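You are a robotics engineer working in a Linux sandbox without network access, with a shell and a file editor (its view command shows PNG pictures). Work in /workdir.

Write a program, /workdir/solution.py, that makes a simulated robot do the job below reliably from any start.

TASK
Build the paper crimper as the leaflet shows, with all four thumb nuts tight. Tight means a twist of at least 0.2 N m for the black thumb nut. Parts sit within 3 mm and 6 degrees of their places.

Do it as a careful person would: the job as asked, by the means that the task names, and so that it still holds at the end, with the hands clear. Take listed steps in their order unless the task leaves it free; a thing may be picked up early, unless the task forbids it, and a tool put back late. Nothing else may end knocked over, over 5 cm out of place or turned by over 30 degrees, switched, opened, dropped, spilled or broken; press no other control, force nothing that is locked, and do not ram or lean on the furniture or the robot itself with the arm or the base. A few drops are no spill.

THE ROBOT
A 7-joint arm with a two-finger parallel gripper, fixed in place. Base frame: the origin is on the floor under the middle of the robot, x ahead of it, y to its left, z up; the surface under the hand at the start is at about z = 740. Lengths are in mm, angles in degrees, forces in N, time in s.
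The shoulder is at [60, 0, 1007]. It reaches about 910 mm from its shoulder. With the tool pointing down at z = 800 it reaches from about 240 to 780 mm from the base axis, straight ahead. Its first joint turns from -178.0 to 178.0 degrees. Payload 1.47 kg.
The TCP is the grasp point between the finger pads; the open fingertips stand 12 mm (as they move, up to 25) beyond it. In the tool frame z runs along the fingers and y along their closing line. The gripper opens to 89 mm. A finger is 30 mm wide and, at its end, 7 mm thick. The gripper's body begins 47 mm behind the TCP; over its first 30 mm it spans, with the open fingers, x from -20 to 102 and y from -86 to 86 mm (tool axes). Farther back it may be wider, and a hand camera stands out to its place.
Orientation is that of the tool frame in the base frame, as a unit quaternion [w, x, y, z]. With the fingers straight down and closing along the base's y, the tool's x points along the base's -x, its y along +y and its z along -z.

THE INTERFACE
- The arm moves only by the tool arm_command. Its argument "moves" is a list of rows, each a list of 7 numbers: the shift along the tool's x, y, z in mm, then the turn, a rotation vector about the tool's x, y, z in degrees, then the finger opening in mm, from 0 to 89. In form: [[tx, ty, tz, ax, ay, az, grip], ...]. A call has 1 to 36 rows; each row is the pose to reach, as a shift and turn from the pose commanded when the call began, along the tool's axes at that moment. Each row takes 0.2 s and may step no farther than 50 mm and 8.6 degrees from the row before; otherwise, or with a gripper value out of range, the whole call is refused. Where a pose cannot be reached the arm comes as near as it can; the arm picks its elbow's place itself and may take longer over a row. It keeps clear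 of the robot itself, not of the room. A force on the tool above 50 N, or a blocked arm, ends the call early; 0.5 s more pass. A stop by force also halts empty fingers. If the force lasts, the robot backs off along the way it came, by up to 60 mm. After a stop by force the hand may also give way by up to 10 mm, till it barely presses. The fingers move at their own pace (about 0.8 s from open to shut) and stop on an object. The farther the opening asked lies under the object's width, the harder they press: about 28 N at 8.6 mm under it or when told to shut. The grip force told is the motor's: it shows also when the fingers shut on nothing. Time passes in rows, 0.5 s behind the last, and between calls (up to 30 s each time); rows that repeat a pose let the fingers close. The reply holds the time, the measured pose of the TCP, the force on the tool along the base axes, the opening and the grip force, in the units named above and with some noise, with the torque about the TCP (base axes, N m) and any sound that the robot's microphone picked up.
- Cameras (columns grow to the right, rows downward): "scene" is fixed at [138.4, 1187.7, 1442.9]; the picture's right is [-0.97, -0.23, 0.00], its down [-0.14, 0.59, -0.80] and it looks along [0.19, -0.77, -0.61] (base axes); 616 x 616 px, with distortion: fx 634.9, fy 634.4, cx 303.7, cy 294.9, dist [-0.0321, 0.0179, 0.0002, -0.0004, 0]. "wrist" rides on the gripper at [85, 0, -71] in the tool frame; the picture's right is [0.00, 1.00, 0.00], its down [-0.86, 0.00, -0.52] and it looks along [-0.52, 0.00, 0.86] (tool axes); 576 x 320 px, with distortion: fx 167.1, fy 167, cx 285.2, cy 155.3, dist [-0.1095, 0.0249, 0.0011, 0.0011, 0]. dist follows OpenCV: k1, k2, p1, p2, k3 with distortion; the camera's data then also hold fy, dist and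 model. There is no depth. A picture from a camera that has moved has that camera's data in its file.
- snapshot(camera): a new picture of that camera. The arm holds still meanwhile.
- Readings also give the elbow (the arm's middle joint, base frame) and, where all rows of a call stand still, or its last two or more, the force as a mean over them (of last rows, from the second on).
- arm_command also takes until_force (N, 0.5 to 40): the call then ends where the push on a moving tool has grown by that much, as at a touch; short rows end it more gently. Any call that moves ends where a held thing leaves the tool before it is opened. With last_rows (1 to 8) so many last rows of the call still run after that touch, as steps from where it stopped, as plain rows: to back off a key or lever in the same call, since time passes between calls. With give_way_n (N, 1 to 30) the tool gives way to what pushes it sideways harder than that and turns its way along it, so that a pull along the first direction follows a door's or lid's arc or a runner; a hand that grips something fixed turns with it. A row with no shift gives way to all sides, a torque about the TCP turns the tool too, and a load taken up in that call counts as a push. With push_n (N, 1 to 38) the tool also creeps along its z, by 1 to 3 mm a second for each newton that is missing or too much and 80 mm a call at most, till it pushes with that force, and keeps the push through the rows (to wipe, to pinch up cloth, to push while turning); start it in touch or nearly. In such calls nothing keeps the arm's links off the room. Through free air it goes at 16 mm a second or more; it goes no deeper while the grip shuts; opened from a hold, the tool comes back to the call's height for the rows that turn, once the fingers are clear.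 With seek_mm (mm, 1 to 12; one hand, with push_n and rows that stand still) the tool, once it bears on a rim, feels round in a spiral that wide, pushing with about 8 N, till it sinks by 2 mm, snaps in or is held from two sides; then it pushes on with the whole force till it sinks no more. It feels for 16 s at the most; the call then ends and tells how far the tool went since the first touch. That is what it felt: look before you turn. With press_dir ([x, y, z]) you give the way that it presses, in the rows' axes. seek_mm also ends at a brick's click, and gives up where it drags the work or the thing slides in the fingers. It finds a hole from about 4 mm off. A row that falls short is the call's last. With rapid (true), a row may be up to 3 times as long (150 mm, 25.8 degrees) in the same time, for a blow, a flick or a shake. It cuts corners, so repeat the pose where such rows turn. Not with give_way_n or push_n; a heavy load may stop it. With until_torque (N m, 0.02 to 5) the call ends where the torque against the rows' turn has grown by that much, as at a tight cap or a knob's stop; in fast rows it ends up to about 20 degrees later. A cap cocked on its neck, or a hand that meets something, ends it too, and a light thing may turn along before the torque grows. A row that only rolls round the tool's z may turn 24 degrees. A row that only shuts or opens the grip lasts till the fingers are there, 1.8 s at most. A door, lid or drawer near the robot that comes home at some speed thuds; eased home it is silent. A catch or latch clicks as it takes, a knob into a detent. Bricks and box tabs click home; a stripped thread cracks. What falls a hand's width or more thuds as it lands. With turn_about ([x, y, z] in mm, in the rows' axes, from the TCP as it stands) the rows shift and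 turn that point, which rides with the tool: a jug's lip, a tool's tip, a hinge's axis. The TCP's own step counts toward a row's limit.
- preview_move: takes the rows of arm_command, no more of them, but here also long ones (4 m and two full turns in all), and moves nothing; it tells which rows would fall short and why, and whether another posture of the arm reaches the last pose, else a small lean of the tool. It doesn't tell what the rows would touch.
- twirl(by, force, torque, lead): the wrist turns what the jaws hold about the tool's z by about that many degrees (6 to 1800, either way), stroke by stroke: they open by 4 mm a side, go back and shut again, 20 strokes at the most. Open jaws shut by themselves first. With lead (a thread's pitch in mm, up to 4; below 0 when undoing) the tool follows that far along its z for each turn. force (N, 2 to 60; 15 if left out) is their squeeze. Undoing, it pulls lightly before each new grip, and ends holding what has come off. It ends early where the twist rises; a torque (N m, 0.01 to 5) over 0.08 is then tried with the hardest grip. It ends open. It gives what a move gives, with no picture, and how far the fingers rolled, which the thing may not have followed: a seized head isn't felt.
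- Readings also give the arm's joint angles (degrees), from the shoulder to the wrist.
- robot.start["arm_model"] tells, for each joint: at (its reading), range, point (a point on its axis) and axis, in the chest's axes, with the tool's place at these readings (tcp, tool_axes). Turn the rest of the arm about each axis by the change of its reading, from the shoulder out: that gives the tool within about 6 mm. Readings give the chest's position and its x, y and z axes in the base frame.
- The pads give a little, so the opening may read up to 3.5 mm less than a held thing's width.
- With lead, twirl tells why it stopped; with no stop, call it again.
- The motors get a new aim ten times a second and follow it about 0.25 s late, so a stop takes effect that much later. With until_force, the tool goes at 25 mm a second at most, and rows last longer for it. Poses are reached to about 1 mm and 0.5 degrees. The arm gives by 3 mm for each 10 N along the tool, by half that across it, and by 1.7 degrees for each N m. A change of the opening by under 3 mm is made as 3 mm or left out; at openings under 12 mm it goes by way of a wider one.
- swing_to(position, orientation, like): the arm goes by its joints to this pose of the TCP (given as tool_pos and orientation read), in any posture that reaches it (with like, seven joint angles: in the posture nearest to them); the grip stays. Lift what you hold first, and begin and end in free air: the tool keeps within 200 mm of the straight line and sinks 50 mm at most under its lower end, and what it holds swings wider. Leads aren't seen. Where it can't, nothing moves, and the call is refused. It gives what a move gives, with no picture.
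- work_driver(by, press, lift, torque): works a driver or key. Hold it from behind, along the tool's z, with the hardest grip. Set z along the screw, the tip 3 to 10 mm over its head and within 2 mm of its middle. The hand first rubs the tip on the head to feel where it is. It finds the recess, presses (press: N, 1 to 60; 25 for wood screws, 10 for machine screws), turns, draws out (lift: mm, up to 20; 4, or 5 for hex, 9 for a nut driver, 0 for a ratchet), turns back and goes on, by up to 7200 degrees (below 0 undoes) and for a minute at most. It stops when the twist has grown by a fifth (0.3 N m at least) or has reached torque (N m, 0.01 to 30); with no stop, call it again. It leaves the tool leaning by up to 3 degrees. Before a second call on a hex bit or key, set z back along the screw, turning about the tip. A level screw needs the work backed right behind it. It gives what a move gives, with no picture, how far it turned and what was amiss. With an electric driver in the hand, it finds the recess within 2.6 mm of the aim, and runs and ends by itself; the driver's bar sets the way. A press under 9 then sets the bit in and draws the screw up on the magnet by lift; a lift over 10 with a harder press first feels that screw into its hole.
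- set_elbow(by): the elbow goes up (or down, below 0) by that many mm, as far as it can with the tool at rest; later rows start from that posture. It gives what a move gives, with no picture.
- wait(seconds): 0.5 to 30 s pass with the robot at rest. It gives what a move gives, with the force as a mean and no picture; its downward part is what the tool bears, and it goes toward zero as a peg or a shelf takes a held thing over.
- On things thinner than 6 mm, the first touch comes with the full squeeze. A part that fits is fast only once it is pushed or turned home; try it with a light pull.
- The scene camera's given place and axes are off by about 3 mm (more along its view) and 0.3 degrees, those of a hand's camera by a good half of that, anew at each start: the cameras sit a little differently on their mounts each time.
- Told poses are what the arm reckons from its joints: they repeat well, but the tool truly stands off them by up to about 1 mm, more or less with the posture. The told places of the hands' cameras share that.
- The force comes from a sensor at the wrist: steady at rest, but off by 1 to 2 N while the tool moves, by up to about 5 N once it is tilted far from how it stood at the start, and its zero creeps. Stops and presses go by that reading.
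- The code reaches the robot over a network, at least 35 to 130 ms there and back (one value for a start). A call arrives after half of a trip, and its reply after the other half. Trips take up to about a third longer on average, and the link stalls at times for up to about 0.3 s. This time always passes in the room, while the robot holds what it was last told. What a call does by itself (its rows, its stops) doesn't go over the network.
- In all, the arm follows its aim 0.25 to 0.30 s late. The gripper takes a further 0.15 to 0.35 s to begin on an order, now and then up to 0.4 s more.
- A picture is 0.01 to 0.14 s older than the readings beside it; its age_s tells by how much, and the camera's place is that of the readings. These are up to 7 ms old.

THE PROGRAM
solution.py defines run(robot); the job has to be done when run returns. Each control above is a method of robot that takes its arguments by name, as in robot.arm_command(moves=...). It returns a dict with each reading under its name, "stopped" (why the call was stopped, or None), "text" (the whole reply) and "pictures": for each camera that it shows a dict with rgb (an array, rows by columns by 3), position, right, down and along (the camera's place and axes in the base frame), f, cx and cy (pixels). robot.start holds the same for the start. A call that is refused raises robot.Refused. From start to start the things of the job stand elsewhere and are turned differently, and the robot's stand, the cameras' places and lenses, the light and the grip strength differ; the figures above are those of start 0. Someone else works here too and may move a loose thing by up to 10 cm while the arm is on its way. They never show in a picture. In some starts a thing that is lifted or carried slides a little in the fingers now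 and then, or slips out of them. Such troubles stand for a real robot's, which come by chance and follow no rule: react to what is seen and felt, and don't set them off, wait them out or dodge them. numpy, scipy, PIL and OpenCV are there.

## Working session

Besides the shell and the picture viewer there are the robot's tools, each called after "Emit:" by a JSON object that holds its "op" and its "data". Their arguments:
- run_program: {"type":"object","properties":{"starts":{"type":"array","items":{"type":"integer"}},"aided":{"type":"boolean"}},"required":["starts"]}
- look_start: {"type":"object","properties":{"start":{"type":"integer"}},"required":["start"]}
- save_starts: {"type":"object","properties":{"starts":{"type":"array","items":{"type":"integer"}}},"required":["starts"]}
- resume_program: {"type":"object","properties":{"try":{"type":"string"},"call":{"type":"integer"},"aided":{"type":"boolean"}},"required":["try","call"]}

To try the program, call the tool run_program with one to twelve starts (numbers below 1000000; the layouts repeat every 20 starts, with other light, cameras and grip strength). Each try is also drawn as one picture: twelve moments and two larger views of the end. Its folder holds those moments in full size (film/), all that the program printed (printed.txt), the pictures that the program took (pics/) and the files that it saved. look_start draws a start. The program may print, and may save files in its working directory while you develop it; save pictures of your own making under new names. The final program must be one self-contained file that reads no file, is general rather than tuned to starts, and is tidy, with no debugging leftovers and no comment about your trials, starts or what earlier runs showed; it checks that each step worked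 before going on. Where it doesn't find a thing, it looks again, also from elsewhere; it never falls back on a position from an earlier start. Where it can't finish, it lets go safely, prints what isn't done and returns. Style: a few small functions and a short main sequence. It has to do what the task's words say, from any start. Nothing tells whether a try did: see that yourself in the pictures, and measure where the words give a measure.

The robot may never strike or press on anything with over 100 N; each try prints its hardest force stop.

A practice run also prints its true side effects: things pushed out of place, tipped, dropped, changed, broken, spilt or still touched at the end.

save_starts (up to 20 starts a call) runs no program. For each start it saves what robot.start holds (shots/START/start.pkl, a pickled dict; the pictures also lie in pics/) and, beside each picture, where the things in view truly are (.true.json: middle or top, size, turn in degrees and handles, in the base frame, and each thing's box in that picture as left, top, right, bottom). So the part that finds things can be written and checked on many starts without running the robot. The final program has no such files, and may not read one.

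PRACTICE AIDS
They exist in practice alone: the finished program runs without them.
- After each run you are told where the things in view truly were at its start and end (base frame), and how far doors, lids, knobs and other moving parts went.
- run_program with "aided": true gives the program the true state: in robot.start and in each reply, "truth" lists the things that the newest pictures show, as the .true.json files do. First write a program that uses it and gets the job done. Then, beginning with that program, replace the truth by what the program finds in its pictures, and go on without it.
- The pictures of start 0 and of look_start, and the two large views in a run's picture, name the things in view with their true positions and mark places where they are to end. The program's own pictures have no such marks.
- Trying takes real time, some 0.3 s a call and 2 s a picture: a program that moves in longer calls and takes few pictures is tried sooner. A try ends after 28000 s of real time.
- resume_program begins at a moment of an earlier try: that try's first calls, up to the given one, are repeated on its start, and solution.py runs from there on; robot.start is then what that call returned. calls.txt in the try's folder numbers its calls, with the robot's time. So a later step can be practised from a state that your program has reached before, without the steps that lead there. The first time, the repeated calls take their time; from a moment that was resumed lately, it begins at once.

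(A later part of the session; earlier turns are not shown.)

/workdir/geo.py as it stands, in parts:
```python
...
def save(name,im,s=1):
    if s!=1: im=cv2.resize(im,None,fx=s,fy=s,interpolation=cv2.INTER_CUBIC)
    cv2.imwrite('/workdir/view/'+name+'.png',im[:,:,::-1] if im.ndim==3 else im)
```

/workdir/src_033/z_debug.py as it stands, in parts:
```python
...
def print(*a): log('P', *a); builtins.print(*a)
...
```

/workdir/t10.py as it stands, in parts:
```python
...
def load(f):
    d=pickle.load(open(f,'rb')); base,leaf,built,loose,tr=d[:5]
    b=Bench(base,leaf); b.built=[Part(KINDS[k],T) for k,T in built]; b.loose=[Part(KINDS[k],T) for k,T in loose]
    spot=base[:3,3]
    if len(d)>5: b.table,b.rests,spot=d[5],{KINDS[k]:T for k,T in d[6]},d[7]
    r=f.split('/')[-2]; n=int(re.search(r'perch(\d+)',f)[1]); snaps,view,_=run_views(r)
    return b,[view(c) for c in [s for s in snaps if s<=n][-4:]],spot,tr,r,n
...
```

Emit:
{"op": "run_program", "data": {"starts": [92,93,94,95,96,97,98,99,100,101,102,103]}}

```text
start 92: the program ran to its end; ended at 1689 s after 579 calls; force stops 0; side effects: none; picture: runs/033_start92/film.png
truly, at the start (base frame, mm): black side block middle [172.0, 754.0, 753.0], turned 53.0 degrees; black side block middle [664.0, 101.0, 753.0], turned 97.0 degrees; white side block middle [161.0, 461.0, 755.0], turned -6.0 degrees; white side block middle [565.0, 138.0, 755.0], turned 75.0 degrees; teal side block middle [145.0, 558.0, 754.0], turned -42.0 degrees; teal side block middle [505.0, 254.0, 754.0], turned -52.0 degrees; knob roller middle [633.0, 264.0, 765.0], turned -45.0 degrees; plain roller middle [273.0, 626.0, 765.0], turned -45.0 degrees; crimper bridge middle [282.0, 329.0, 744.0], turned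 -45.0 degrees; yellow buffer middle [293.0, 676.0, 747.0], turned 10.0 degrees; yellow buffer middle [249.0, 502.0, 747.0], turned 6.0 degrees; yellow buffer middle [381.0, 249.0, 747.0], turned 51.0 degrees; yellow buffer middle [727.0, 310.0, 747.0], turned 103.0 degrees; feed block middle [1.0, 595.0, 762.0], turned -88.0 degrees; feed block middle [507.0, 71.0, 762.0], turned -150.0 degrees; black thumb nut middle [42.0, 487.0, 747.0], turned -61.0 degrees
truly, at the end (base frame, mm): black side block middle [458.0, 361.0, 767.0], turned -44.0 degrees; black side block middle [362.0, 457.0, 767.0], turned 135.0 degrees; white side block middle [458.0, 361.0, 795.0], turned -45.0 degrees; white side block middle [362.0, 458.0, 795.0], turned 135.0 degrees; teal side block middle [362.0, 457.0, 825.0], turned -45.0 degrees; teal side block middle [458.0, 361.0, 825.0], turned -45.0 degrees; knob roller middle [417.0, 401.0, 779.0], turned -45.0 degrees; plain roller middle [410.0, 409.0, 810.0], turned -45.0 degrees; crimper bridge middle [409.0, 409.0, 857.0], turned 135.0 degrees; yellow buffer middle [344.0, 439.0, 846.0], turned 1.0 degrees; yellow buffer middle [440.0, 343.0, 846.0], turned -24.0 degrees; yellow buffer middle [381.0, 476.0, 846.0], turned 171.0 degrees; yellow buffer middle [476.0, 380.0, 846.0], turned 121.0 degrees; feed block middle [448.0, 447.0, 776.0], turned 135.0 degrees; feed block middle [371.0, 371.0, 776.0], turned -45.0 degrees; black thumb nut middle [380.0, 476.0, 869.0], turned 158.0 degrees
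The crimper is built and its nuts are tight.

start 93: the program ran to its end; ended at 1654 s after 564 calls; force stops 0; side effects: none; picture: runs/033_start93/film.png
truly, at the start (base frame, mm): black side block middle [193.0, 437.0, 753.0], turned 10.0 degrees; black side block middle [696.0, -36.0, 753.0], turned 26.0 degrees; white side block middle [341.0, 289.0, 755.0], turned 62.0 degrees; white side block middle [753.0, -140.0, 755.0], turned -134.0 degrees; teal side block middle [441.0, 321.0, 754.0], turned 121.0 degrees; teal side block middle [721.0, 60.0, 754.0], turned 175.0 degrees; knob roller middle [810.0, 87.0, 765.0], turned -45.0 degrees; plain roller middle [450.0, 449.0, 765.0], turned -45.0 degrees; crimper bridge middle [498.0, 110.0, 744.0], turned -43.0 degrees; yellow buffer middle [276.0, 255.0, 747.0], turned -149.0 degrees; yellow buffer middle [535.0, 595.0, 747.0], turned 75.0 degrees; yellow buffer middle [854.0, 109.0, 747.0], turned -136.0 degrees; yellow buffer middle [363.0, 203.0, 747.0], turned 42.0 degrees; feed block middle [343.0, 438.0, 762.0], turned 76.0 degrees; feed block middle [796.0, -74.0, 762.0], turned 148.0 degrees; black thumb nut middle [606.0, 503.0, 747.0], turned -54.0 degrees
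truly, at the end (base frame, mm): black side block middle [635.0, 185.0, 767.0], turned -45.0 degrees; black side block middle [538.0, 281.0, 767.0], turned 135.0 degrees; white side block middle [635.0, 184.0, 795.0], turned 135.0 degrees; white side block middle [539.0, 281.0, 795.0], turned -45.0 degrees; teal side block middle [634.0, 185.0, 825.0], turned 135.0 degrees; teal side block middle [538.0, 281.0, 825.0], turned 135.0 degrees; knob roller middle [594.0, 226.0, 779.0], turned -45.0 degrees; plain roller middle [587.0, 233.0, 810.0], turned 135.0 degrees; crimper bridge middle [587.0, 233.0, 857.0], turned 135.0 degrees; yellow buffer middle [520.0, 263.0, 846.0], turned -165.0 degrees; yellow buffer middle [557.0, 300.0, 846.0], turned 44.0 degrees; yellow buffer middle [653.0, 204.0, 846.0], turned -125.0 degrees; yellow buffer middle [617.0, 167.0, 846.0], turned 14.0 degrees; feed block middle [625.0, 271.0, 776.0], turned 135.0 degrees; feed block middle [548.0, 195.0, 776.0], turned 135.0 degrees; black thumb nut middle [520.0, 263.0, 869.0], turned -168.0 degrees
The crimper is built and its nuts are tight.

start 94: the program ran to its end; ended at 1635 s after 569 calls; force stops 0; side effects: none; picture: runs/033_start94/film.png
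truly, at the start (base frame, mm): black side block middle [322.0, 530.0, 753.0], turned 146.0 degrees; black side block middle [798.0, -14.0, 753.0], turned -46.0 degrees; white side block middle [393.0, 485.0, 755.0], turned 175.0 degrees; white side block middle [699.0, 120.0, 755.0], turned -33.0 degrees; teal side block middle [130.0, 539.0, 754.0], turned -66.0 degrees; teal side block middle [728.0, 222.0, 754.0], turned 16.0 degrees; knob roller middle [774.0, 264.0, 765.0], turned -45.0 degrees; plain roller middle [414.0, 626.0, 765.0], turned -45.0 degrees; crimper bridge middle [455.0, 284.0, 744.0], turned 126.0 degrees; yellow buffer middle [316.0, 709.0, 747.0], turned -1.0 degrees; yellow buffer middle [338.0, 361.0, 747.0], turned -176.0 degrees; yellow buffer middle [376.0, 380.0, 747.0], turned -168.0 degrees; yellow buffer middle [667.0, 38.0, 747.0], turned -33.0 degrees; feed block middle [153.0, 654.0, 762.0], turned -173.0 degrees; feed block middle [563.0, 159.0, 762.0], turned 93.0 degrees; black thumb nut middle [202.0, 480.0, 747.0], turned -129.0 degrees
truly, at the end (base frame, mm): black side block middle [600.0, 362.0, 767.0], turned 135.0 degrees; black side block middle [503.0, 458.0, 767.0], turned -46.0 degrees; white side block middle [600.0, 362.0, 795.0], turned 135.0 degrees; white side block middle [503.0, 459.0, 795.0], turned -45.0 degrees; teal side block middle [504.0, 458.0, 825.0], turned -45.0 degrees; teal side block middle [600.0, 362.0, 825.0], turned -45.0 degrees; knob roller middle [560.0, 403.0, 779.0], turned -45.0 degrees; plain roller middle [552.0, 410.0, 810.0], turned -45.0 degrees; crimper bridge middle [551.0, 411.0, 857.0], turned -45.0 degrees; yellow buffer middle [522.0, 477.0, 846.0], turned -44.0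 degrees; yellow buffer middle [582.0, 344.0, 846.0], turned -174.0 degrees; yellow buffer middle [486.0, 440.0, 846.0], turned 13.0 degrees; feed block middle [514.0, 372.0, 776.0], turned 135.0 degrees; feed block middle [590.0, 449.0, 776.0], turned 135.0 degrees; black thumb nut middle [522.0, 476.0, 869.0], turned 95.0 degrees; black thumb nut middle [485.0, 440.0, 869.0], turned -85.0 degrees
The crimper is built and its nuts are tight.

start 95: the program ran to its end; ended at 1601 s after 523 calls; force stops 0; side effects: none; picture: runs/033_start95/film.png
truly, at the start (base frame, mm): black side block middle [173.0, 445.0, 753.0], turned 46.0 degrees; black side block middle [597.0, 155.0, 753.0], turned -22.0 degrees; white side block middle [238.0, 645.0, 755.0], turned 158.0 degrees; white side block middle [539.0, -10.0, 755.0], turned 13.0 degrees; teal side block middle [197.0, 557.0, 754.0], turned 138.0 degrees; teal side block middle [758.0, 233.0, 754.0], turned -116.0 degrees; knob roller middle [704.0, 193.0, 765.0], turned -45.0 degrees; plain roller middle [344.0, 556.0, 765.0], turned -45.0 degrees; crimper bridge middle [379.0, 217.0, 744.0], turned -46.0 degrees; yellow buffer middle [215.0, 318.0, 747.0], turned -172.0 degrees; yellow buffer middle [246.0, 463.0, 747.0], turned -51.0 degrees; yellow buffer middle [305.0, 386.0, 747.0], turned 151.0 degrees; yellow buffer middle [569.0, 48.0, 747.0], turned -64.0 degrees; feed block middle [49.0, 600.0, 762.0], turned -121.0 degrees; feed block middle [724.0, -55.0, 762.0], turned 102.0 degrees; black thumb nut middle [358.0, 452.0, 747.0], turned 129.0 degrees
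truly, at the end (base frame, mm): black side block middle [529.0, 292.0, 767.0], turned -45.0 degrees; black side block middle [432.0, 387.0, 767.0], turned -46.0 degrees; white side block middle [432.0, 388.0, 795.0], turned 135.0 degrees; white side block middle [529.0, 291.0, 795.0], turned 135.0 degrees; teal side block middle [433.0, 387.0, 825.0], turned 135.0 degrees; teal side block middle [530.0, 291.0, 825.0], turned -45.0 degrees; knob roller middle [489.0, 331.0, 779.0], turned -45.0 degrees; plain roller middle [481.0, 339.0, 810.0], turned 135.0 degrees; crimper bridge middle [481.0, 339.0, 857.0], turned -45.0 degrees; yellow buffer middle [414.0, 369.0, 846.0], turned 158.0 degrees; yellow buffer middle [451.0, 406.0, 846.0], turned -65.0 degrees; yellow buffer middle [511.0, 272.0, 846.0], turned 120.0 degrees; yellow buffer middle [548.0, 310.0, 846.0], turned -38.0 degrees; feed block middle [519.0, 378.0, 776.0], turned 135.0 degrees; feed block middle [443.0, 300.0, 776.0], turned 135.0 degrees; black thumb nut middle [511.0, 273.0, 869.0], turned -5.0 degrees
The crimper is built and its nuts are tight.

start 96: the program ran to its end; ended at 1541 s after 524 calls; force stops 0; side effects: none; picture: runs/033_start96/film.png
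truly, at the start (base frame, mm): black side block middle [387.0, 479.0, 753.0], turned 19.0 degrees; black side block middle [411.0, 48.0, 753.0], turned 43.0 degrees; white side block middle [485.0, 586.0, 755.0], turned -124.0 degrees; white side block middle [535.0, 21.0, 755.0], turned 43.0 degrees; teal side block middle [533.0, 398.0, 754.0], turned 82.0 degrees; teal side block middle [452.0, -137.0, 754.0], turned 104.0 degrees; knob roller middle [634.0, -61.0, 765.0], turned -90.0 degrees; plain roller middle [636.0, 450.0, 765.0], turned -90.0 degrees; crimper bridge middle [403.0, 241.0, 744.0], turned -74.0 degrees; yellow buffer middle [436.0, 426.0, 747.0], turned 83.0 degrees; yellow buffer middle [623.0, 650.0, 747.0], turned -54.0 degrees; yellow buffer middle [481.0, -89.0, 747.0], turned -171.0 degrees; yellow buffer middle [689.0, -29.0, 747.0], turned -152.0 degrees; feed block middle [730.0, 546.0, 762.0], turned -68.0 degrees; feed block middle [508.0, -270.0, 762.0], turned -68.0 degrees; black thumb nut middle [381.0, 404.0, 747.0], turned 127.0 degrees
truly, at the end (base frame, mm): black side block middle [581.0, 132.0, 767.0], turned -90.0 degrees; black side block middle [580.0, 268.0, 767.0], turned 90.0 degrees; white side block middle [580.0, 267.0, 795.0], turned -90.0 degrees; white side block middle [581.0, 132.0, 795.0], turned 90.0 degrees; teal side block middle [580.0, 132.0, 825.0], turned 90.0 degrees; teal side block middle [580.0, 269.0, 825.0], turned 90.0 degrees; knob roller middle [581.0, 190.0, 779.0], turned -90.0 degrees; plain roller middle [581.0, 200.0, 810.0], turned -90.0 degrees; crimper bridge middle [580.0, 200.0, 857.0], turned -90.0 degrees; yellow buffer middle [555.0, 131.0, 846.0], turned 44.0 degrees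; yellow buffer middle [554.0, 268.0, 846.0], turned -126.0 degrees; yellow buffer middle [607.0, 132.0, 846.0], turned -140.0 degrees; feed block middle [635.0, 200.0, 776.0], turned -90.0 degrees; feed block middle [525.0, 200.0, 776.0], turned -90.0 degrees; black thumb nut middle [554.0, 268.0, 869.0], turned 6.0 degrees; black thumb nut middle [606.0, 268.0, 869.0], turned -42.0 degrees
The crimper is built and its nuts are tight.

start 97: the program ran to its end; ended at 1591 s after 522 calls; force stops 0; side effects: none; picture: runs/033_start97/film.png
truly, at the start (base frame, mm): black side block middle [362.0, 582.0, 753.0], turned 108.0 degrees; black side block middle [404.0, -7.0, 753.0], turned 153.0 degrees; white side block middle [539.0, 443.0, 755.0], turned 163.0 degrees; white side block middle [348.0, -153.0, 755.0], turned 38.0 degrees; teal side block middle [291.0, 571.0, 754.0], turned 172.0 degrees; teal side block middle [242.0, -122.0, 754.0], turned 31.0 degrees; knob roller middle [484.0, -11.0, 765.0], turned -90.0 degrees; plain roller middle [486.0, 500.0, 765.0], turned -90.0 degrees; crimper bridge middle [235.0, 266.0, 744.0], turned -90.0 degrees; yellow buffer middle [420.0, 503.0, 747.0], turned 158.0 degrees; yellow buffer middle [297.0, 454.0, 747.0], turned 8.0 degrees; yellow buffer middle [318.0, -63.0, 747.0], turned 58.0 degrees; yellow buffer middle [601.0, -46.0, 747.0], turned 61.0 degrees; feed block middle [405.0, 683.0, 762.0], turned 126.0 degrees; feed block middle [435.0, -162.0, 762.0], turned 13.0 degrees; black thumb nut middle [357.0, 441.0, 747.0], turned 168.0 degrees
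truly, at the end (base frame, mm): black side block middle [430.0, 181.0, 767.0], turned 90.0 degrees; black side block middle [430.0, 318.0, 767.0], turned 90.0 degrees; white side block middle [430.0, 181.0, 795.0], turned 90.0 degrees; white side block middle [430.0, 318.0, 795.0], turned 90.0 degrees; teal side block middle [430.0, 181.0, 825.0], turned 90.0 degrees; teal side block middle [429.0, 318.0, 825.0], turned 90.0 degrees; knob roller middle [430.0, 240.0, 779.0], turned -90.0 degrees; plain roller middle [430.0, 249.0, 810.0], turned -90.0 degrees; crimper bridge middle [430.0, 250.0, 857.0], turned -90.0 degrees; yellow buffer middle [456.0, 318.0, 846.0], turned 144.0 degrees; yellow buffer middle [404.0, 182.0, 846.0], turned -23.0 degrees; yellow buffer middle [456.0, 181.0, 846.0], turned 98.0 degrees; yellow buffer middle [404.0, 318.0, 846.0], turned 114.0 degrees; feed block middle [484.0, 250.0, 776.0], turned 90.0 degrees; feed block middle [375.0, 249.0, 776.0], turned 90.0 degrees; black thumb nut middle [404.0, 182.0, 869.0], turned 38.0 degrees
The crimper is built and its nuts are tight.

start 98: the program ran to its end; ended at 1556 s after 505 calls; force stops 0; side effects: none; picture: runs/033_start98/film.png
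truly, at the start (base frame, mm): black side block middle [610.0, 190.0, 753.0], turned -92.0 degrees; black side block middle [336.0, -223.0, 753.0], turned 86.0 degrees; white side block middle [512.0, 313.0, 755.0], turned -74.0 degrees; white side block middle [507.0, -215.0, 755.0], turned 97.0 degrees; teal side block middle [737.0, 351.0, 754.0], turned -169.0 degrees; teal side block middle [480.0, -155.0, 754.0], turned -121.0 degrees; knob roller middle [584.0, -211.0, 765.0], turned -90.0 degrees; plain roller middle [586.0, 300.0, 765.0], turned -90.0 degrees; crimper bridge middle [379.0, 46.0, 744.0], turned -89.0 degrees; yellow buffer middle [640.0, 435.0, 747.0], turned -34.0 degrees; yellow buffer middle [366.0, 373.0, 747.0], turned 61.0 degrees; yellow buffer middle [409.0, -164.0, 747.0], turned 100.0 degrees; yellow buffer middle [497.0, -368.0, 747.0], turned -43.0 degrees; feed block middle [391.0, 269.0, 762.0], turned 34.0 degrees; feed block middle [485.0, -281.0, 762.0], turned 86.0 degrees; black thumb nut middle [427.0, 343.0, 747.0], turned -168.0 degrees
truly, at the end (base frame, mm): black side block middle [530.0, -19.0, 767.0], turned -90.0 degrees; black side block middle [529.0, 118.0, 767.0], turned 90.0 degrees; white side block middle [529.0, -19.0, 795.0], turned -90.0 degrees; white side block middle [530.0, 117.0, 795.0], turned 90.0 degrees; teal side block middle [529.0, 118.0, 825.0], turned 90.0 degrees; teal side block middle [530.0, -18.0, 825.0], turned -90.0 degrees; knob roller middle [530.0, 40.0, 779.0], turned -90.0 degrees; plain roller middle [530.0, 49.0, 810.0], turned -90.0 degrees; crimper bridge middle [530.0, 50.0, 857.0], turned -90.0 degrees; yellow buffer middle [556.0, 117.0, 846.0], turned -36.0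 degrees; yellow buffer middle [504.0, 118.0, 846.0], turned 37.0 degrees; yellow buffer middle [504.0, -18.0, 846.0], turned 130.0 degrees; yellow buffer middle [556.0, -18.0, 846.0], turned 2.0 degrees; feed block middle [584.0, 49.0, 776.0], turned -90.0 degrees; feed block middle [475.0, 50.0, 776.0], turned 90.0 degrees; black thumb nut middle [504.0, 118.0, 869.0], turned 50.0 degrees
The crimper is built and its nuts are tight.

start 99: the program ran to its end; ended at 1537 s after 498 calls; force stops 0; side effects: none; picture: runs/033_start99/film.png
truly, at the start (base frame, mm): black side block middle [539.0, -24.0, 753.0], turned -18.0 degrees; black side block middle [560.0, -379.0, 753.0], turned -159.0 degrees; white side block middle [389.0, -7.0, 755.0], turned -31.0 degrees; white side block middle [709.0, -482.0, 755.0], turned 152.0 degrees; teal side block middle [549.0, 148.0, 754.0], turned -3.0 degrees; teal side block middle [464.0, -423.0, 754.0], turned 21.0 degrees; knob roller middle [634.0, -461.0, 765.0], turned -90.0 degrees; plain roller middle [636.0, 50.0, 765.0], turned -90.0 degrees; crimper bridge middle [413.0, -200.0, 744.0], turned -90.0 degrees; yellow buffer middle [389.0, -86.0, 747.0], turned 145.0 degrees; yellow buffer middle [464.0, 20.0, 747.0], turned 150.0 degrees; yellow buffer middle [491.0, -19.0, 747.0], turned 81.0 degrees; yellow buffer middle [413.0, -524.0, 747.0], turned -52.0 degrees; feed block middle [501.0, 267.0, 762.0], turned -106.0 degrees; feed block middle [500.0, -632.0, 762.0], turned 60.0 degrees; black thumb nut middle [442.0, 79.0, 747.0], turned 101.0 degrees
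truly, at the end (base frame, mm): black side block middle [580.0, -268.0, 767.0], turned -90.0 degrees; black side block middle [580.0, -132.0, 767.0], turned -90.0 degrees; white side block middle [580.0, -268.0, 795.0], turned -90.0 degrees; white side block middle [580.0, -132.0, 795.0], turned -90.0 degrees; teal side block middle [580.0, -132.0, 825.0], turned -90.0 degrees; teal side block middle [580.0, -267.0, 825.0], turned 90.0 degrees; knob roller middle [580.0, -210.0, 779.0], turned -90.0 degrees; plain roller middle [580.0, -199.0, 810.0], turned 90.0 degrees; crimper bridge middle [580.0, -199.0, 857.0], turned -90.0 degrees; yellow buffer middle [553.0, -268.0, 846.0], turned 154.0 degrees; yellow buffer middle [554.0, -132.0, 846.0], turned 137.0 degrees; yellow buffer middle [606.0, -268.0, 846.0], turned 50.0 degrees; feed block middle [634.0, -200.0, 776.0], turned -90.0 degrees; feed block middle [526.0, -200.0, 776.0], turned 90.0 degrees; black thumb nut middle [554.0, -132.0, 869.0], turned -21.0 degrees; black thumb nut middle [606.0, -132.0, 869.0], turned -28.0 degrees
The crimper is built and its nuts are tight.

start 100: the program ran to its end; ended at 2168 s after 797 calls; force stops 0; side effects: none; picture: runs/033_start100/film.png
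truly, at the start (base frame, mm): black side block middle [582.0, 413.0, 753.0], turned 11.0 degrees; black side block middle [417.0, 115.0, 753.0], turned -152.0 degrees; white side block middle [396.0, 656.0, 755.0], turned -86.0 degrees; white side block middle [337.0, 100.0, 755.0], turned 43.0 degrees; teal side block middle [362.0, 570.0, 754.0], turned -80.0 degrees; teal side block middle [330.0, 172.0, 754.0], turned -73.0 degrees; knob roller middle [484.0, 89.0, 765.0], turned -90.0 degrees; plain roller middle [486.0, 600.0, 765.0], turned -90.0 degrees; crimper bridge middle [242.0, 372.0, 744.0], turned -86.0 degrees; yellow buffer middle [380.0, 502.0, 747.0], turned -77.0 degrees; yellow buffer middle [534.0, 615.0, 747.0], turned -118.0 degrees; yellow buffer middle [238.0, 46.0, 747.0], turned -96.0 degrees; yellow buffer middle [620.0, -48.0, 747.0], turned -87.0 degrees; feed block middle [285.0, 684.0, 762.0], turned 55.0 degrees; feed block middle [310.0, -34.0, 762.0], turned -127.0 degrees; black thumb nut middle [368.0, 784.0, 747.0], turned -56.0 degrees
truly, at the end (base frame, mm): black side block middle [429.0, 282.0, 767.0], turned -90.0 degrees; black side block middle [429.0, 418.0, 767.0], turned -90.0 degrees; white side block middle [430.0, 419.0, 795.0], turned 90.0 degrees; white side block middle [430.0, 282.0, 795.0], turned 90.0 degrees; teal side block middle [430.0, 417.0, 825.0], turned -90.0 degrees; teal side block middle [430.0, 282.0, 825.0], turned -90.0 degrees; knob roller middle [430.0, 338.0, 779.0], turned -90.0 degrees; plain roller middle [431.0, 349.0, 810.0], turned -90.0 degrees; crimper bridge middle [430.0, 350.0, 857.0], turned -90.0 degrees; yellow buffer middle [404.0, 283.0, 846.0], turned -113.0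 degrees; yellow buffer middle [405.0, 418.0, 846.0], turned -112.0 degrees; yellow buffer middle [457.0, 418.0, 846.0], turned -54.0 degrees; feed block middle [485.0, 349.0, 776.0], turned -90.0 degrees; feed block middle [376.0, 350.0, 776.0], turned -90.0 degrees; black thumb nut middle [456.0, 418.0, 869.0], turned -178.0 degrees; black thumb nut middle [404.0, 282.0, 869.0], turned 72.0 degrees
The crimper is built and its nuts are tight.

start 101: the program ran to its end; ended at 1560 s after 514 calls; force stops 0; side effects: none; picture: runs/033_start101/film.png
truly, at the start (base frame, mm): black side block middle [470.0, 150.0, 753.0], turned 142.0 degrees; black side block middle [441.0, -404.0, 753.0], turned 103.0 degrees; white side block middle [372.0, 192.0, 755.0], turned 1.0 degrees; white side block middle [341.0, -202.0, 755.0], turned 122.0 degrees; teal side block middle [472.0, 36.0, 754.0], turned 4.0 degrees; teal side block middle [437.0, -309.0, 754.0], turned -69.0 degrees; knob roller middle [584.0, -411.0, 765.0], turned -90.0 degrees; plain roller middle [586.0, 100.0, 765.0], turned -90.0 degrees; crimper bridge middle [323.0, -334.0, 744.0], turned -91.0 degrees; yellow buffer middle [418.0, 280.0, 747.0], turned 72.0 degrees; yellow buffer middle [676.0, -113.0, 747.0], turned 90.0 degrees; yellow buffer middle [415.0, 67.0, 747.0], turned 61.0 degrees; yellow buffer middle [679.0, -256.0, 747.0], turned 144.0 degrees; feed block middle [355.0, -104.0, 762.0], turned 103.0 degrees; feed block middle [412.0, -598.0, 762.0], turned 151.0 degrees; black thumb nut middle [327.0, 68.0, 747.0], turned 42.0 degrees
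truly, at the end (base frame, mm): black side block middle [530.0, -218.0, 767.0], turned 90.0 degrees; black side block middle [530.0, -82.0, 767.0], turned 90.0 degrees; white side block middle [530.0, -82.0, 795.0], turned -90.0 degrees; white side block middle [530.0, -218.0, 795.0], turned 90.0 degrees; teal side block middle [530.0, -82.0, 825.0], turned -90.0 degrees; teal side block middle [529.0, -218.0, 825.0], turned -90.0 degrees; knob roller middle [530.0, -161.0, 779.0], turned -90.0 degrees; plain roller middle [530.0, -150.0, 810.0], turned 90.0 degrees; crimper bridge middle [531.0, -150.0, 857.0], turned -90.0 degrees; yellow buffer middle [504.0, -218.0, 846.0], turned 105.0 degrees; yellow buffer middle [505.0, -82.0, 846.0], turned 39.0 degrees; yellow buffer middle [557.0, -218.0, 846.0], turned 160.0 degrees; feed block middle [584.0, -150.0, 776.0], turned 90.0 degrees; feed block middle [476.0, -150.0, 776.0], turned -90.0 degrees; black thumb nut middle [504.0, -218.0, 869.0], turned -98.0 degrees; black thumb nut middle [556.0, -82.0, 869.0], turned 114.0 degrees
The crimper is built and its nuts are tight.

start 102: the program ran to its end; ended at 1604 s after 515 calls; force stops 0; side effects: none; picture: runs/033_start102/film.png
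truly, at the start (base frame, mm): black side block middle [164.0, 486.0, 753.0], turned 9.0 degrees; black side block middle [838.0, 102.0, 753.0], turned 8.0 degrees; white side block middle [117.0, 684.0, 755.0], turned -45.0 degrees; white side block middle [819.0, 316.0, 755.0], turned -87.0 degrees; teal side block middle [303.0, 284.0, 754.0], turned -160.0 degrees; teal side block middle [586.0, 90.0, 754.0], turned 15.0 degrees; knob roller middle [704.0, 193.0, 765.0], turned -45.0 degrees; plain roller middle [344.0, 556.0, 765.0], turned -45.0 degrees; crimper bridge middle [415.0, 194.0, 744.0], turned -45.0 degrees; yellow buffer middle [341.0, 486.0, 747.0], turned 2.0 degrees; yellow buffer middle [196.0, 327.0, 747.0], turned -145.0 degrees; yellow buffer middle [328.0, 169.0, 747.0], turned -7.0 degrees; yellow buffer middle [529.0, 2.0, 747.0], turned -42.0 degrees; feed block middle [298.0, 410.0, 762.0], turned -124.0 degrees; feed block middle [736.0, -70.0, 762.0], turned 102.0 degrees; black thumb nut middle [197.0, 384.0, 747.0], turned 50.0 degrees
truly, at the end (base frame, mm): black side block middle [529.0, 292.0, 767.0], turned -45.0 degrees; black side block middle [433.0, 387.0, 767.0], turned -45.0 degrees; white side block middle [433.0, 388.0, 795.0], turned -45.0 degrees; white side block middle [529.0, 292.0, 795.0], turned -45.0 degrees; teal side block middle [529.0, 291.0, 825.0], turned 134.0 degrees; teal side block middle [433.0, 388.0, 825.0], turned 135.0 degrees; knob roller middle [489.0, 332.0, 779.0], turned -45.0 degrees; plain roller middle [481.0, 340.0, 810.0], turned 135.0 degrees; crimper bridge middle [481.0, 340.0, 857.0], turned -45.0 degrees; yellow buffer middle [452.0, 406.0, 846.0], turned -166.0 degrees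; yellow buffer middle [511.0, 273.0, 846.0], turned -23.0 degrees; yellow buffer middle [414.0, 370.0, 846.0], turned 3.0 degrees; feed block middle [519.0, 378.0, 776.0], turned 135.0 degrees; feed block middle [442.0, 301.0, 776.0], turned 135.0 degrees; black thumb nut middle [451.0, 406.0, 869.0], turned -88.0 degrees; black thumb nut middle [510.0, 273.0, 869.0], turned 173.0 degrees
The crimper is built and its nuts are tight.

start 103: the program ran to its end; ended at 1840 s after 557 calls; force stops 0; side effects: none; picture: runs/033_start103/film.png
truly, at the start (base frame, mm): black side block middle [247.0, 357.0, 753.0], turned -5.0 degrees; black side block middle [467.0, -166.0, 753.0], turned -145.0 degrees; white side block middle [469.0, 578.0, 755.0], turned -81.0 degrees; white side block middle [619.0, -213.0, 755.0], turned 110.0 degrees; teal side block middle [335.0, 598.0, 754.0], turned 168.0 degrees; teal side block middle [326.0, -123.0, 754.0], turned 176.0 degrees; knob roller middle [534.0, -61.0, 765.0], turned -90.0 degrees; plain roller middle [536.0, 450.0, 765.0], turned -90.0 degrees; crimper bridge middle [298.0, 180.0, 744.0], turned 101.0 degrees; yellow buffer middle [313.0, 393.0, 747.0], turned -36.0 degrees; yellow buffer middle [402.0, 392.0, 747.0], turned 7.0 degrees; yellow buffer middle [369.0, -35.0, 747.0], turned -89.0 degrees; yellow buffer middle [612.0, 81.0, 747.0], turned -153.0 degrees; feed block middle [450.0, 699.0, 762.0], turned 81.0 degrees; feed block middle [651.0, -56.0, 762.0], turned -18.0 degrees; black thumb nut middle [315.0, 442.0, 747.0], turned -87.0 degrees
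truly, at the end (base frame, mm): black side block middle [481.0, 133.0, 767.0], turned -90.0 degrees; black side block middle [480.0, 269.0, 767.0], turned -90.0 degrees; white side block middle [480.0, 132.0, 795.0], turned -90.0 degrees; white side block middle [480.0, 269.0, 795.0], turned 90.0 degrees; teal side block middle [480.0, 269.0, 825.0], turned 90.0 degrees; teal side block middle [480.0, 132.0, 825.0], turned -90.0 degrees; knob roller middle [481.0, 192.0, 779.0], turned -90.0 degrees; plain roller middle [480.0, 201.0, 810.0], turned -90.0 degrees; crimper bridge middle [480.0, 200.0, 857.0], turned 90.0 degrees; yellow buffer middle [506.0, 269.0, 846.0], turned -66.0 degrees; yellow buffer middle [454.0, 132.0, 846.0], turned -14.0 degrees; yellow buffer middle [454.0, 269.0, 846.0], turned -60.0 degrees; yellow buffer middle [507.0, 132.0, 846.0], turned 146.0 degrees; feed block middle [425.0, 200.0, 776.0], turned 90.0 degrees; feed block middle [534.0, 200.0, 776.0], turned -90.0 degrees; black thumb nut middle [506.0, 132.0, 869.0], turned 90.0 degrees
The crimper is built and its nuts are tight.
```

```bash
cd /workdir; cmp solution.py keep_033.py && echo same; ls runs/033_start92 runs/033_start92/film; head -5 runs/033_start92/calls.txt; tail -30 runs/033_start92/calls.txt | tr '\n' ';'; python3 -c "
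from PIL import Image; import glob
for f in sorted(glob.glob('runs/033_start92/film/*'))[-3:]+['runs/033_start92/film.png']: print(f, Image.open(f).size)"
```

```text
same
runs/033_start92:
calls.txt
film
film.png
pics
printed.txt
solution.py

runs/033_start92/film:
00_0s.png
01_40s.png
02_99s.png
03_145s.png
04_235s.png
05_332s.png
06_512s.png
07_709s.png
08_945s.png
09_1131s.png
10_1445s.png
11_1689s.png
1 0.1 s snapshot
2 0.2 s snapshot
3 3.0 s arm_command
4 3.8 s arm_command
5 3.9 s snapshot
550 1508.0 s arm_command;551 1545.6 s twirl;552 1547.2 s arm_command;553 1548.3 s arm_command;554 1548.4 s snapshot;555 1550.3 s arm_command;556 1551.1 s arm_command;557 1553.1 s arm_command;558 1598.5 s twirl;559 1599.7 s arm_command;560 1600.9 s arm_command;561 1603.3 s arm_command;562 1604.1 s arm_command;563 1606.1 s arm_command;564 1618.6 s twirl;565 1620.2 s arm_command;566 1621.3 s arm_command;567 1623.7 s arm_command;568 1625.3 s arm_command;569 1627.3 s arm_command;570 1641.4 s twirl;571 1642.8 s arm_command;572 1644.0 s arm_command;573 1645.4 s arm_command;574 1646.2 s arm_command;575 1648.2 s arm_command;576 1685.2 s twirl;577 1686.6 s arm_command;578 1687.8 s arm_command;579 1689.2 s arm_command;runs/033_start92/film/09_1131s.png (640, 400)
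runs/033_start92/film/10_1445s.png (640, 400)
runs/033_start92/film/11_1689s.png (640, 400)
runs/033_start92/film.png (1280, 1000)
```

View /workdir/runs/033_start100/film.png

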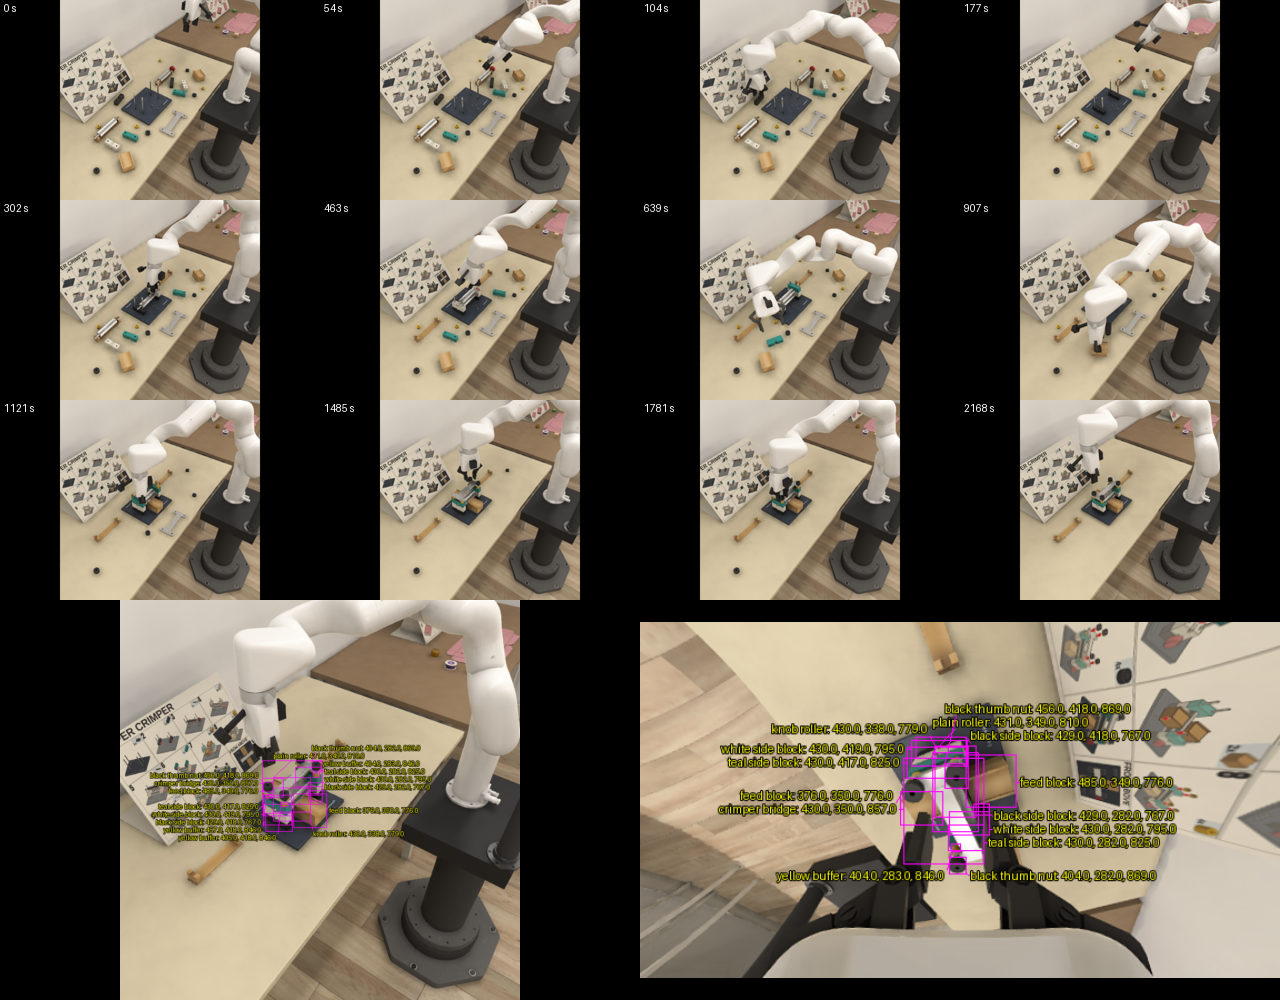

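```bash
cd /workdir && python3 - <<'E'
from PIL import Image, ImageDraw
import glob, json, numpy as np
ims=[]
for s in range(92,104):
    im=Image.open(f'runs/033_start{s}/film.png').crop((760,650,1180,930)).convert('RGB')
    f=sorted(glob.glob(f'runs/033_start{s}/pics/*_wrist.png'),key=lambda g:int(g.split('/')[-1].split('_')[0]))[-1]
    im=Image.open(f).convert('RGB').crop((150,40,430,240)).resize((420,300),Image.BICUBIC)
    ImageDraw.Draw(im).text((4,4),str(s),fill=(255,0,0)); ims.append(im)
M=Image.new('RGB',(1260,1200))
for i,im in enumerate(ims): M.paste(im,((i%3)*420,(i//3)*300))
M.save('view/p.png')
ims=[]
for s in range(92,104):
    f=sorted(glob.glob(f'runs/033_start{s}/film/*'))[-1]
    im=Image.open(f).convert('RGB').crop((120,40,520,340)); ImageDraw.Draw(im).text((4,4),str(s),fill=(255,0,0)); ims.append(im)
M=Image.new('RGB',(1200,1200))
for i,im in enumerate(ims): M.paste(im,((i%3)*400,(i//3)*300))
M.save('view/q.png')
E
grep -h "\. twirl" runs/026_start*/log.txt | sed 's/.*\] \(fingers\|stopped\|heard\|the \)/\1/' | sed 's/[0-9.]\+/N/g' | cut -c1-220 | sort | uniq -c | sort -rn | head; for s in $(seq 92 103); do echo -n "$s twirls $(grep -c twirl runs/033_start$s/calls.txt); "; done
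```

```text
     88 fingers rolled: N strokes: N stopped: the twist at the wrist rose to the torque asked for
     88 fingers rolled: N strokes: N
92 twirls 16; 93 twirls 16; 94 twirls 16; 95 twirls 16; 96 twirls 16; 97 twirls 16; 98 twirls 16; 99 twirls 16; 100 twirls 16; 101 twirls 16; 102 twirls 16; 103 twirls 18; 
```

View /workdir/view/p.png

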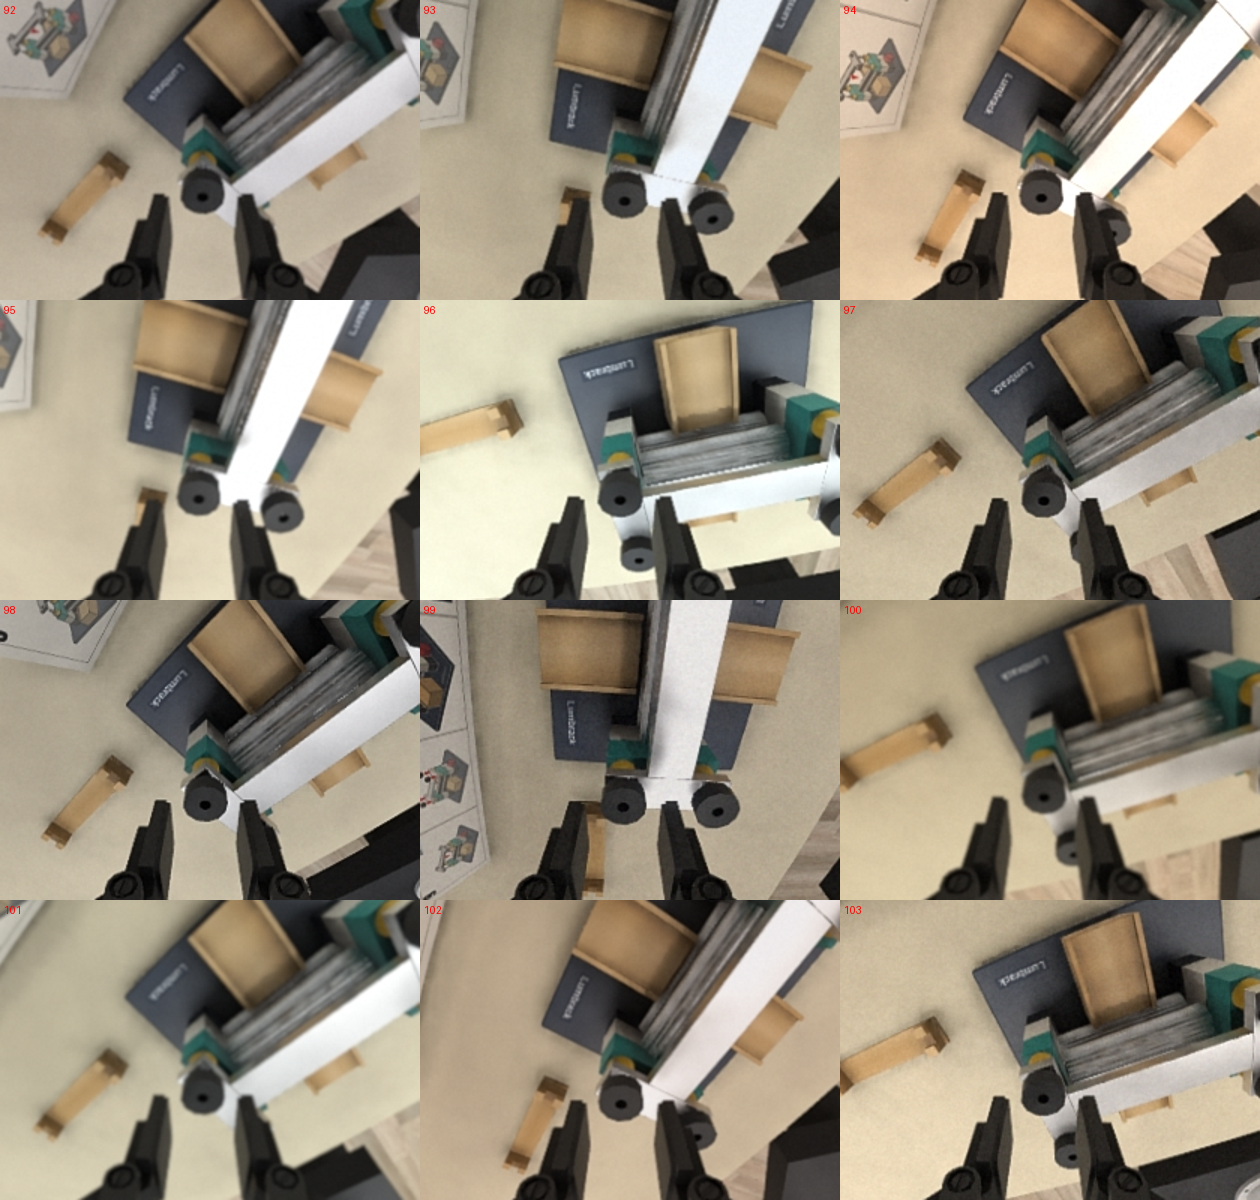

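View /workdir/view/q.png

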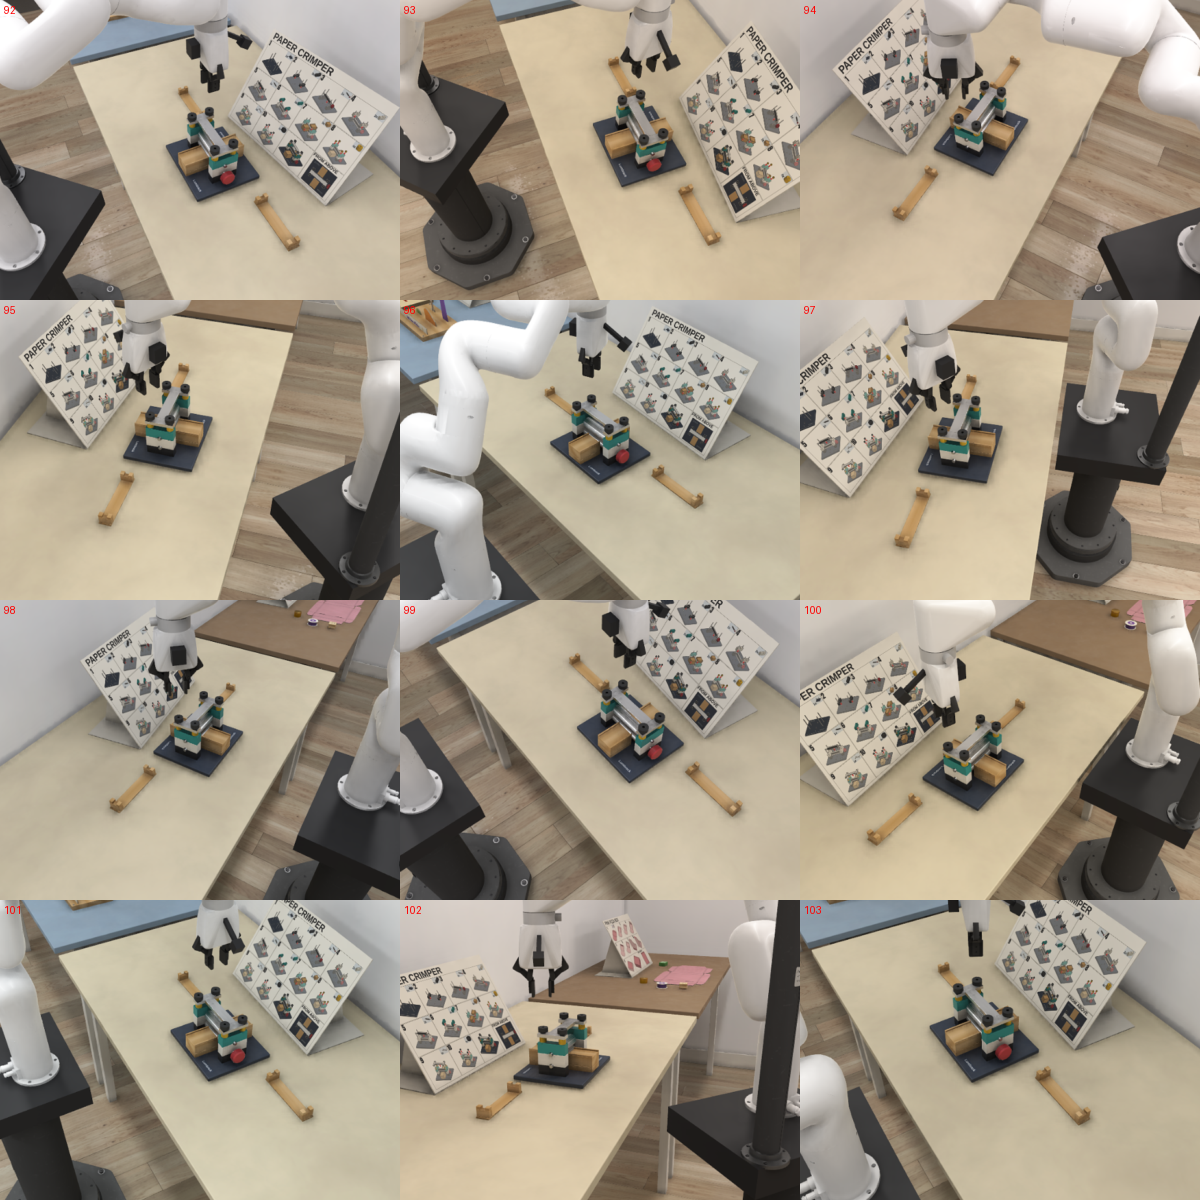

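```bash
cd /workdir && python3 - <<'E'
import glob, json, numpy as np
for s in range(92,104):
    d=f'runs/033_start{s}'; calls=[l.split() for l in open(d+'/calls.txt') if l[0].isdigit()]
    t=[float(c[1]) for c in calls]
    print(s,'twirl s:',' '.join(f"{'|' if calls[i-2][-1]!='twirl' else ''}{t[i]-t[i-1]:.0f}" for i,c in enumerate(calls) if c[-1]=='twirl'))
E
python3 - <<'E'
import glob, json, numpy as np
for s in range(92,104):
    d=f'runs/033_start{s}'; calls=[l.split() for l in open(d+'/calls.txt') if l[0].isdigit()]
    snaps=[int(c[0]) for c in calls if c[-1]=='snapshot']
    fs=sorted((g for g in glob.glob(d+'/pics/*.json') if '/000_' not in g and 'true' not in g), key=lambda g:int(g.split('/')[-1].split('_')[0]))
    J=[json.load(open(f)) for f in fs]
    h=[np.degrees(np.arctan2(j['right'][1],j['right'][0])) for j in J]
    out=[]; i=6
    while i<len(J)-3:
        dd=[(h[i+k+1]-h[i+k]+180)%360-180 for k in range(3)]
        if all(abs(x+90)<8 for x in dd):
            p=np.mean([J[i+k]['position'] for k in range(4)],0); out.append(f"{snaps[i]}@({p[0]:.0f},{p[1]:.0f},{p[2]:.0f})"); i+=4
        else: i+=1
    print(s,len(J),'pictures; extra orbits:',' '.join(out))
E
```

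```text
92 twirl s: |60 60 36 |63 62 38 |61 61 36 |61 61 38 |45 |12 |14 |37
93 twirl s: |62 64 38 |62 62 38 |63 61 45 |63 62 37 |12 |11 |12 |15
94 twirl s: |61 62 38 |61 62 36 |62 63 38 |63 63 37 |15 |13 |14 |15
95 twirl s: |61 62 36 |60 61 37 |63 62 37 |61 60 38 |14 |15 |63 |35
96 twirl s: |60 62 36 |63 63 37 |64 63 38 |63 63 45 |14 |12 |12 |13
97 twirl s: |60 60 37 |61 61 38 |60 61 45 |62 63 38 |34 |12 |25 |12
98 twirl s: |60 60 36 |61 63 45 |62 62 36 |61 62 36 |14 |13 |16 |15
99 twirl s: |62 61 44 |62 62 45 |60 62 37 |64 63 38 |13 |15 |24 |25
100 twirl s: |61 62 38 |63 64 38 |62 62 37 |63 63 37 |39 |33 |24 |27
101 twirl s: |62 62 38 |63 64 38 |61 62 38 |62 63 37 |14 |13 |15 |12
102 twirl s: |63 61 36 |61 61 37 |60 62 37 |61 61 37 |14 |14 |14 |67
103 twirl s: |62 63 38 |63 63 38 |62 61 37 |61 60 36 |71 |66 13 |14 |64 58
92 142 pictures; extra orbits: 105@(410,409,1036)
93 141 pictures; extra orbits: 
94 141 pictures; extra orbits: 129@(305,483,921)
95 129 pictures; extra orbits: 
96 128 pictures; extra orbits: 
97 127 pictures; extra orbits: 
98 124 pictures; extra orbits: 
99 124 pictures; extra orbits: 
100 200 pictures; extra orbits: 182@(549,-30,921) 281@(378,528,1036) 316@(330,576,921) 352@(286,576,921) 380@(288,570,921) 458@(430,350,1036)
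101 127 pictures; extra orbits: 
102 125 pictures; extra orbits: 
103 132 pictures; extra orbits: 374@(480,200,1036) 445@(344,398,921)
```

```bash
cd /workdir && cat > t20.py <<'E'
import glob, json, sys, numpy as np
from PIL import Image, ImageDraw
rows=[]
for a in sys.argv[1:]:
    s,n=map(int,a.split(':')); d=f'runs/033_start{s}'; calls=[l.split() for l in open(d+'/calls.txt') if l[0].isdigit()]
    snaps=[int(c[0]) for c in calls if c[-1]=='snapshot']
    fs=sorted((g for g in glob.glob(d+'/pics/*.png') if '/000_' not in g), key=lambda g:int(g.split('/')[-1].split('_')[0]))
    i=snaps.index(n); row=Image.new('RGB',(1260,170))
    for k,j in enumerate(range(i-4,i+1)):
        im=Image.open(fs[j]).convert('RGB').crop((100,60,476,314)).resize((252,170)); ImageDraw.Draw(im).text((3,3),f'{s}:{snaps[j]}',fill=(255,0,0)); row.paste(im,(252*k,0))
    rows.append(np.array(row))
Image.fromarray(np.vstack(rows)).save('view/p.png')
E
python3 t20.py 92:105 94:129 100:182 100:281 100:316 && cp view/p.png view/q.png && python3 t20.py 100:352 100:380 100:458 103:374 103:445
```

```text
(no output)
```

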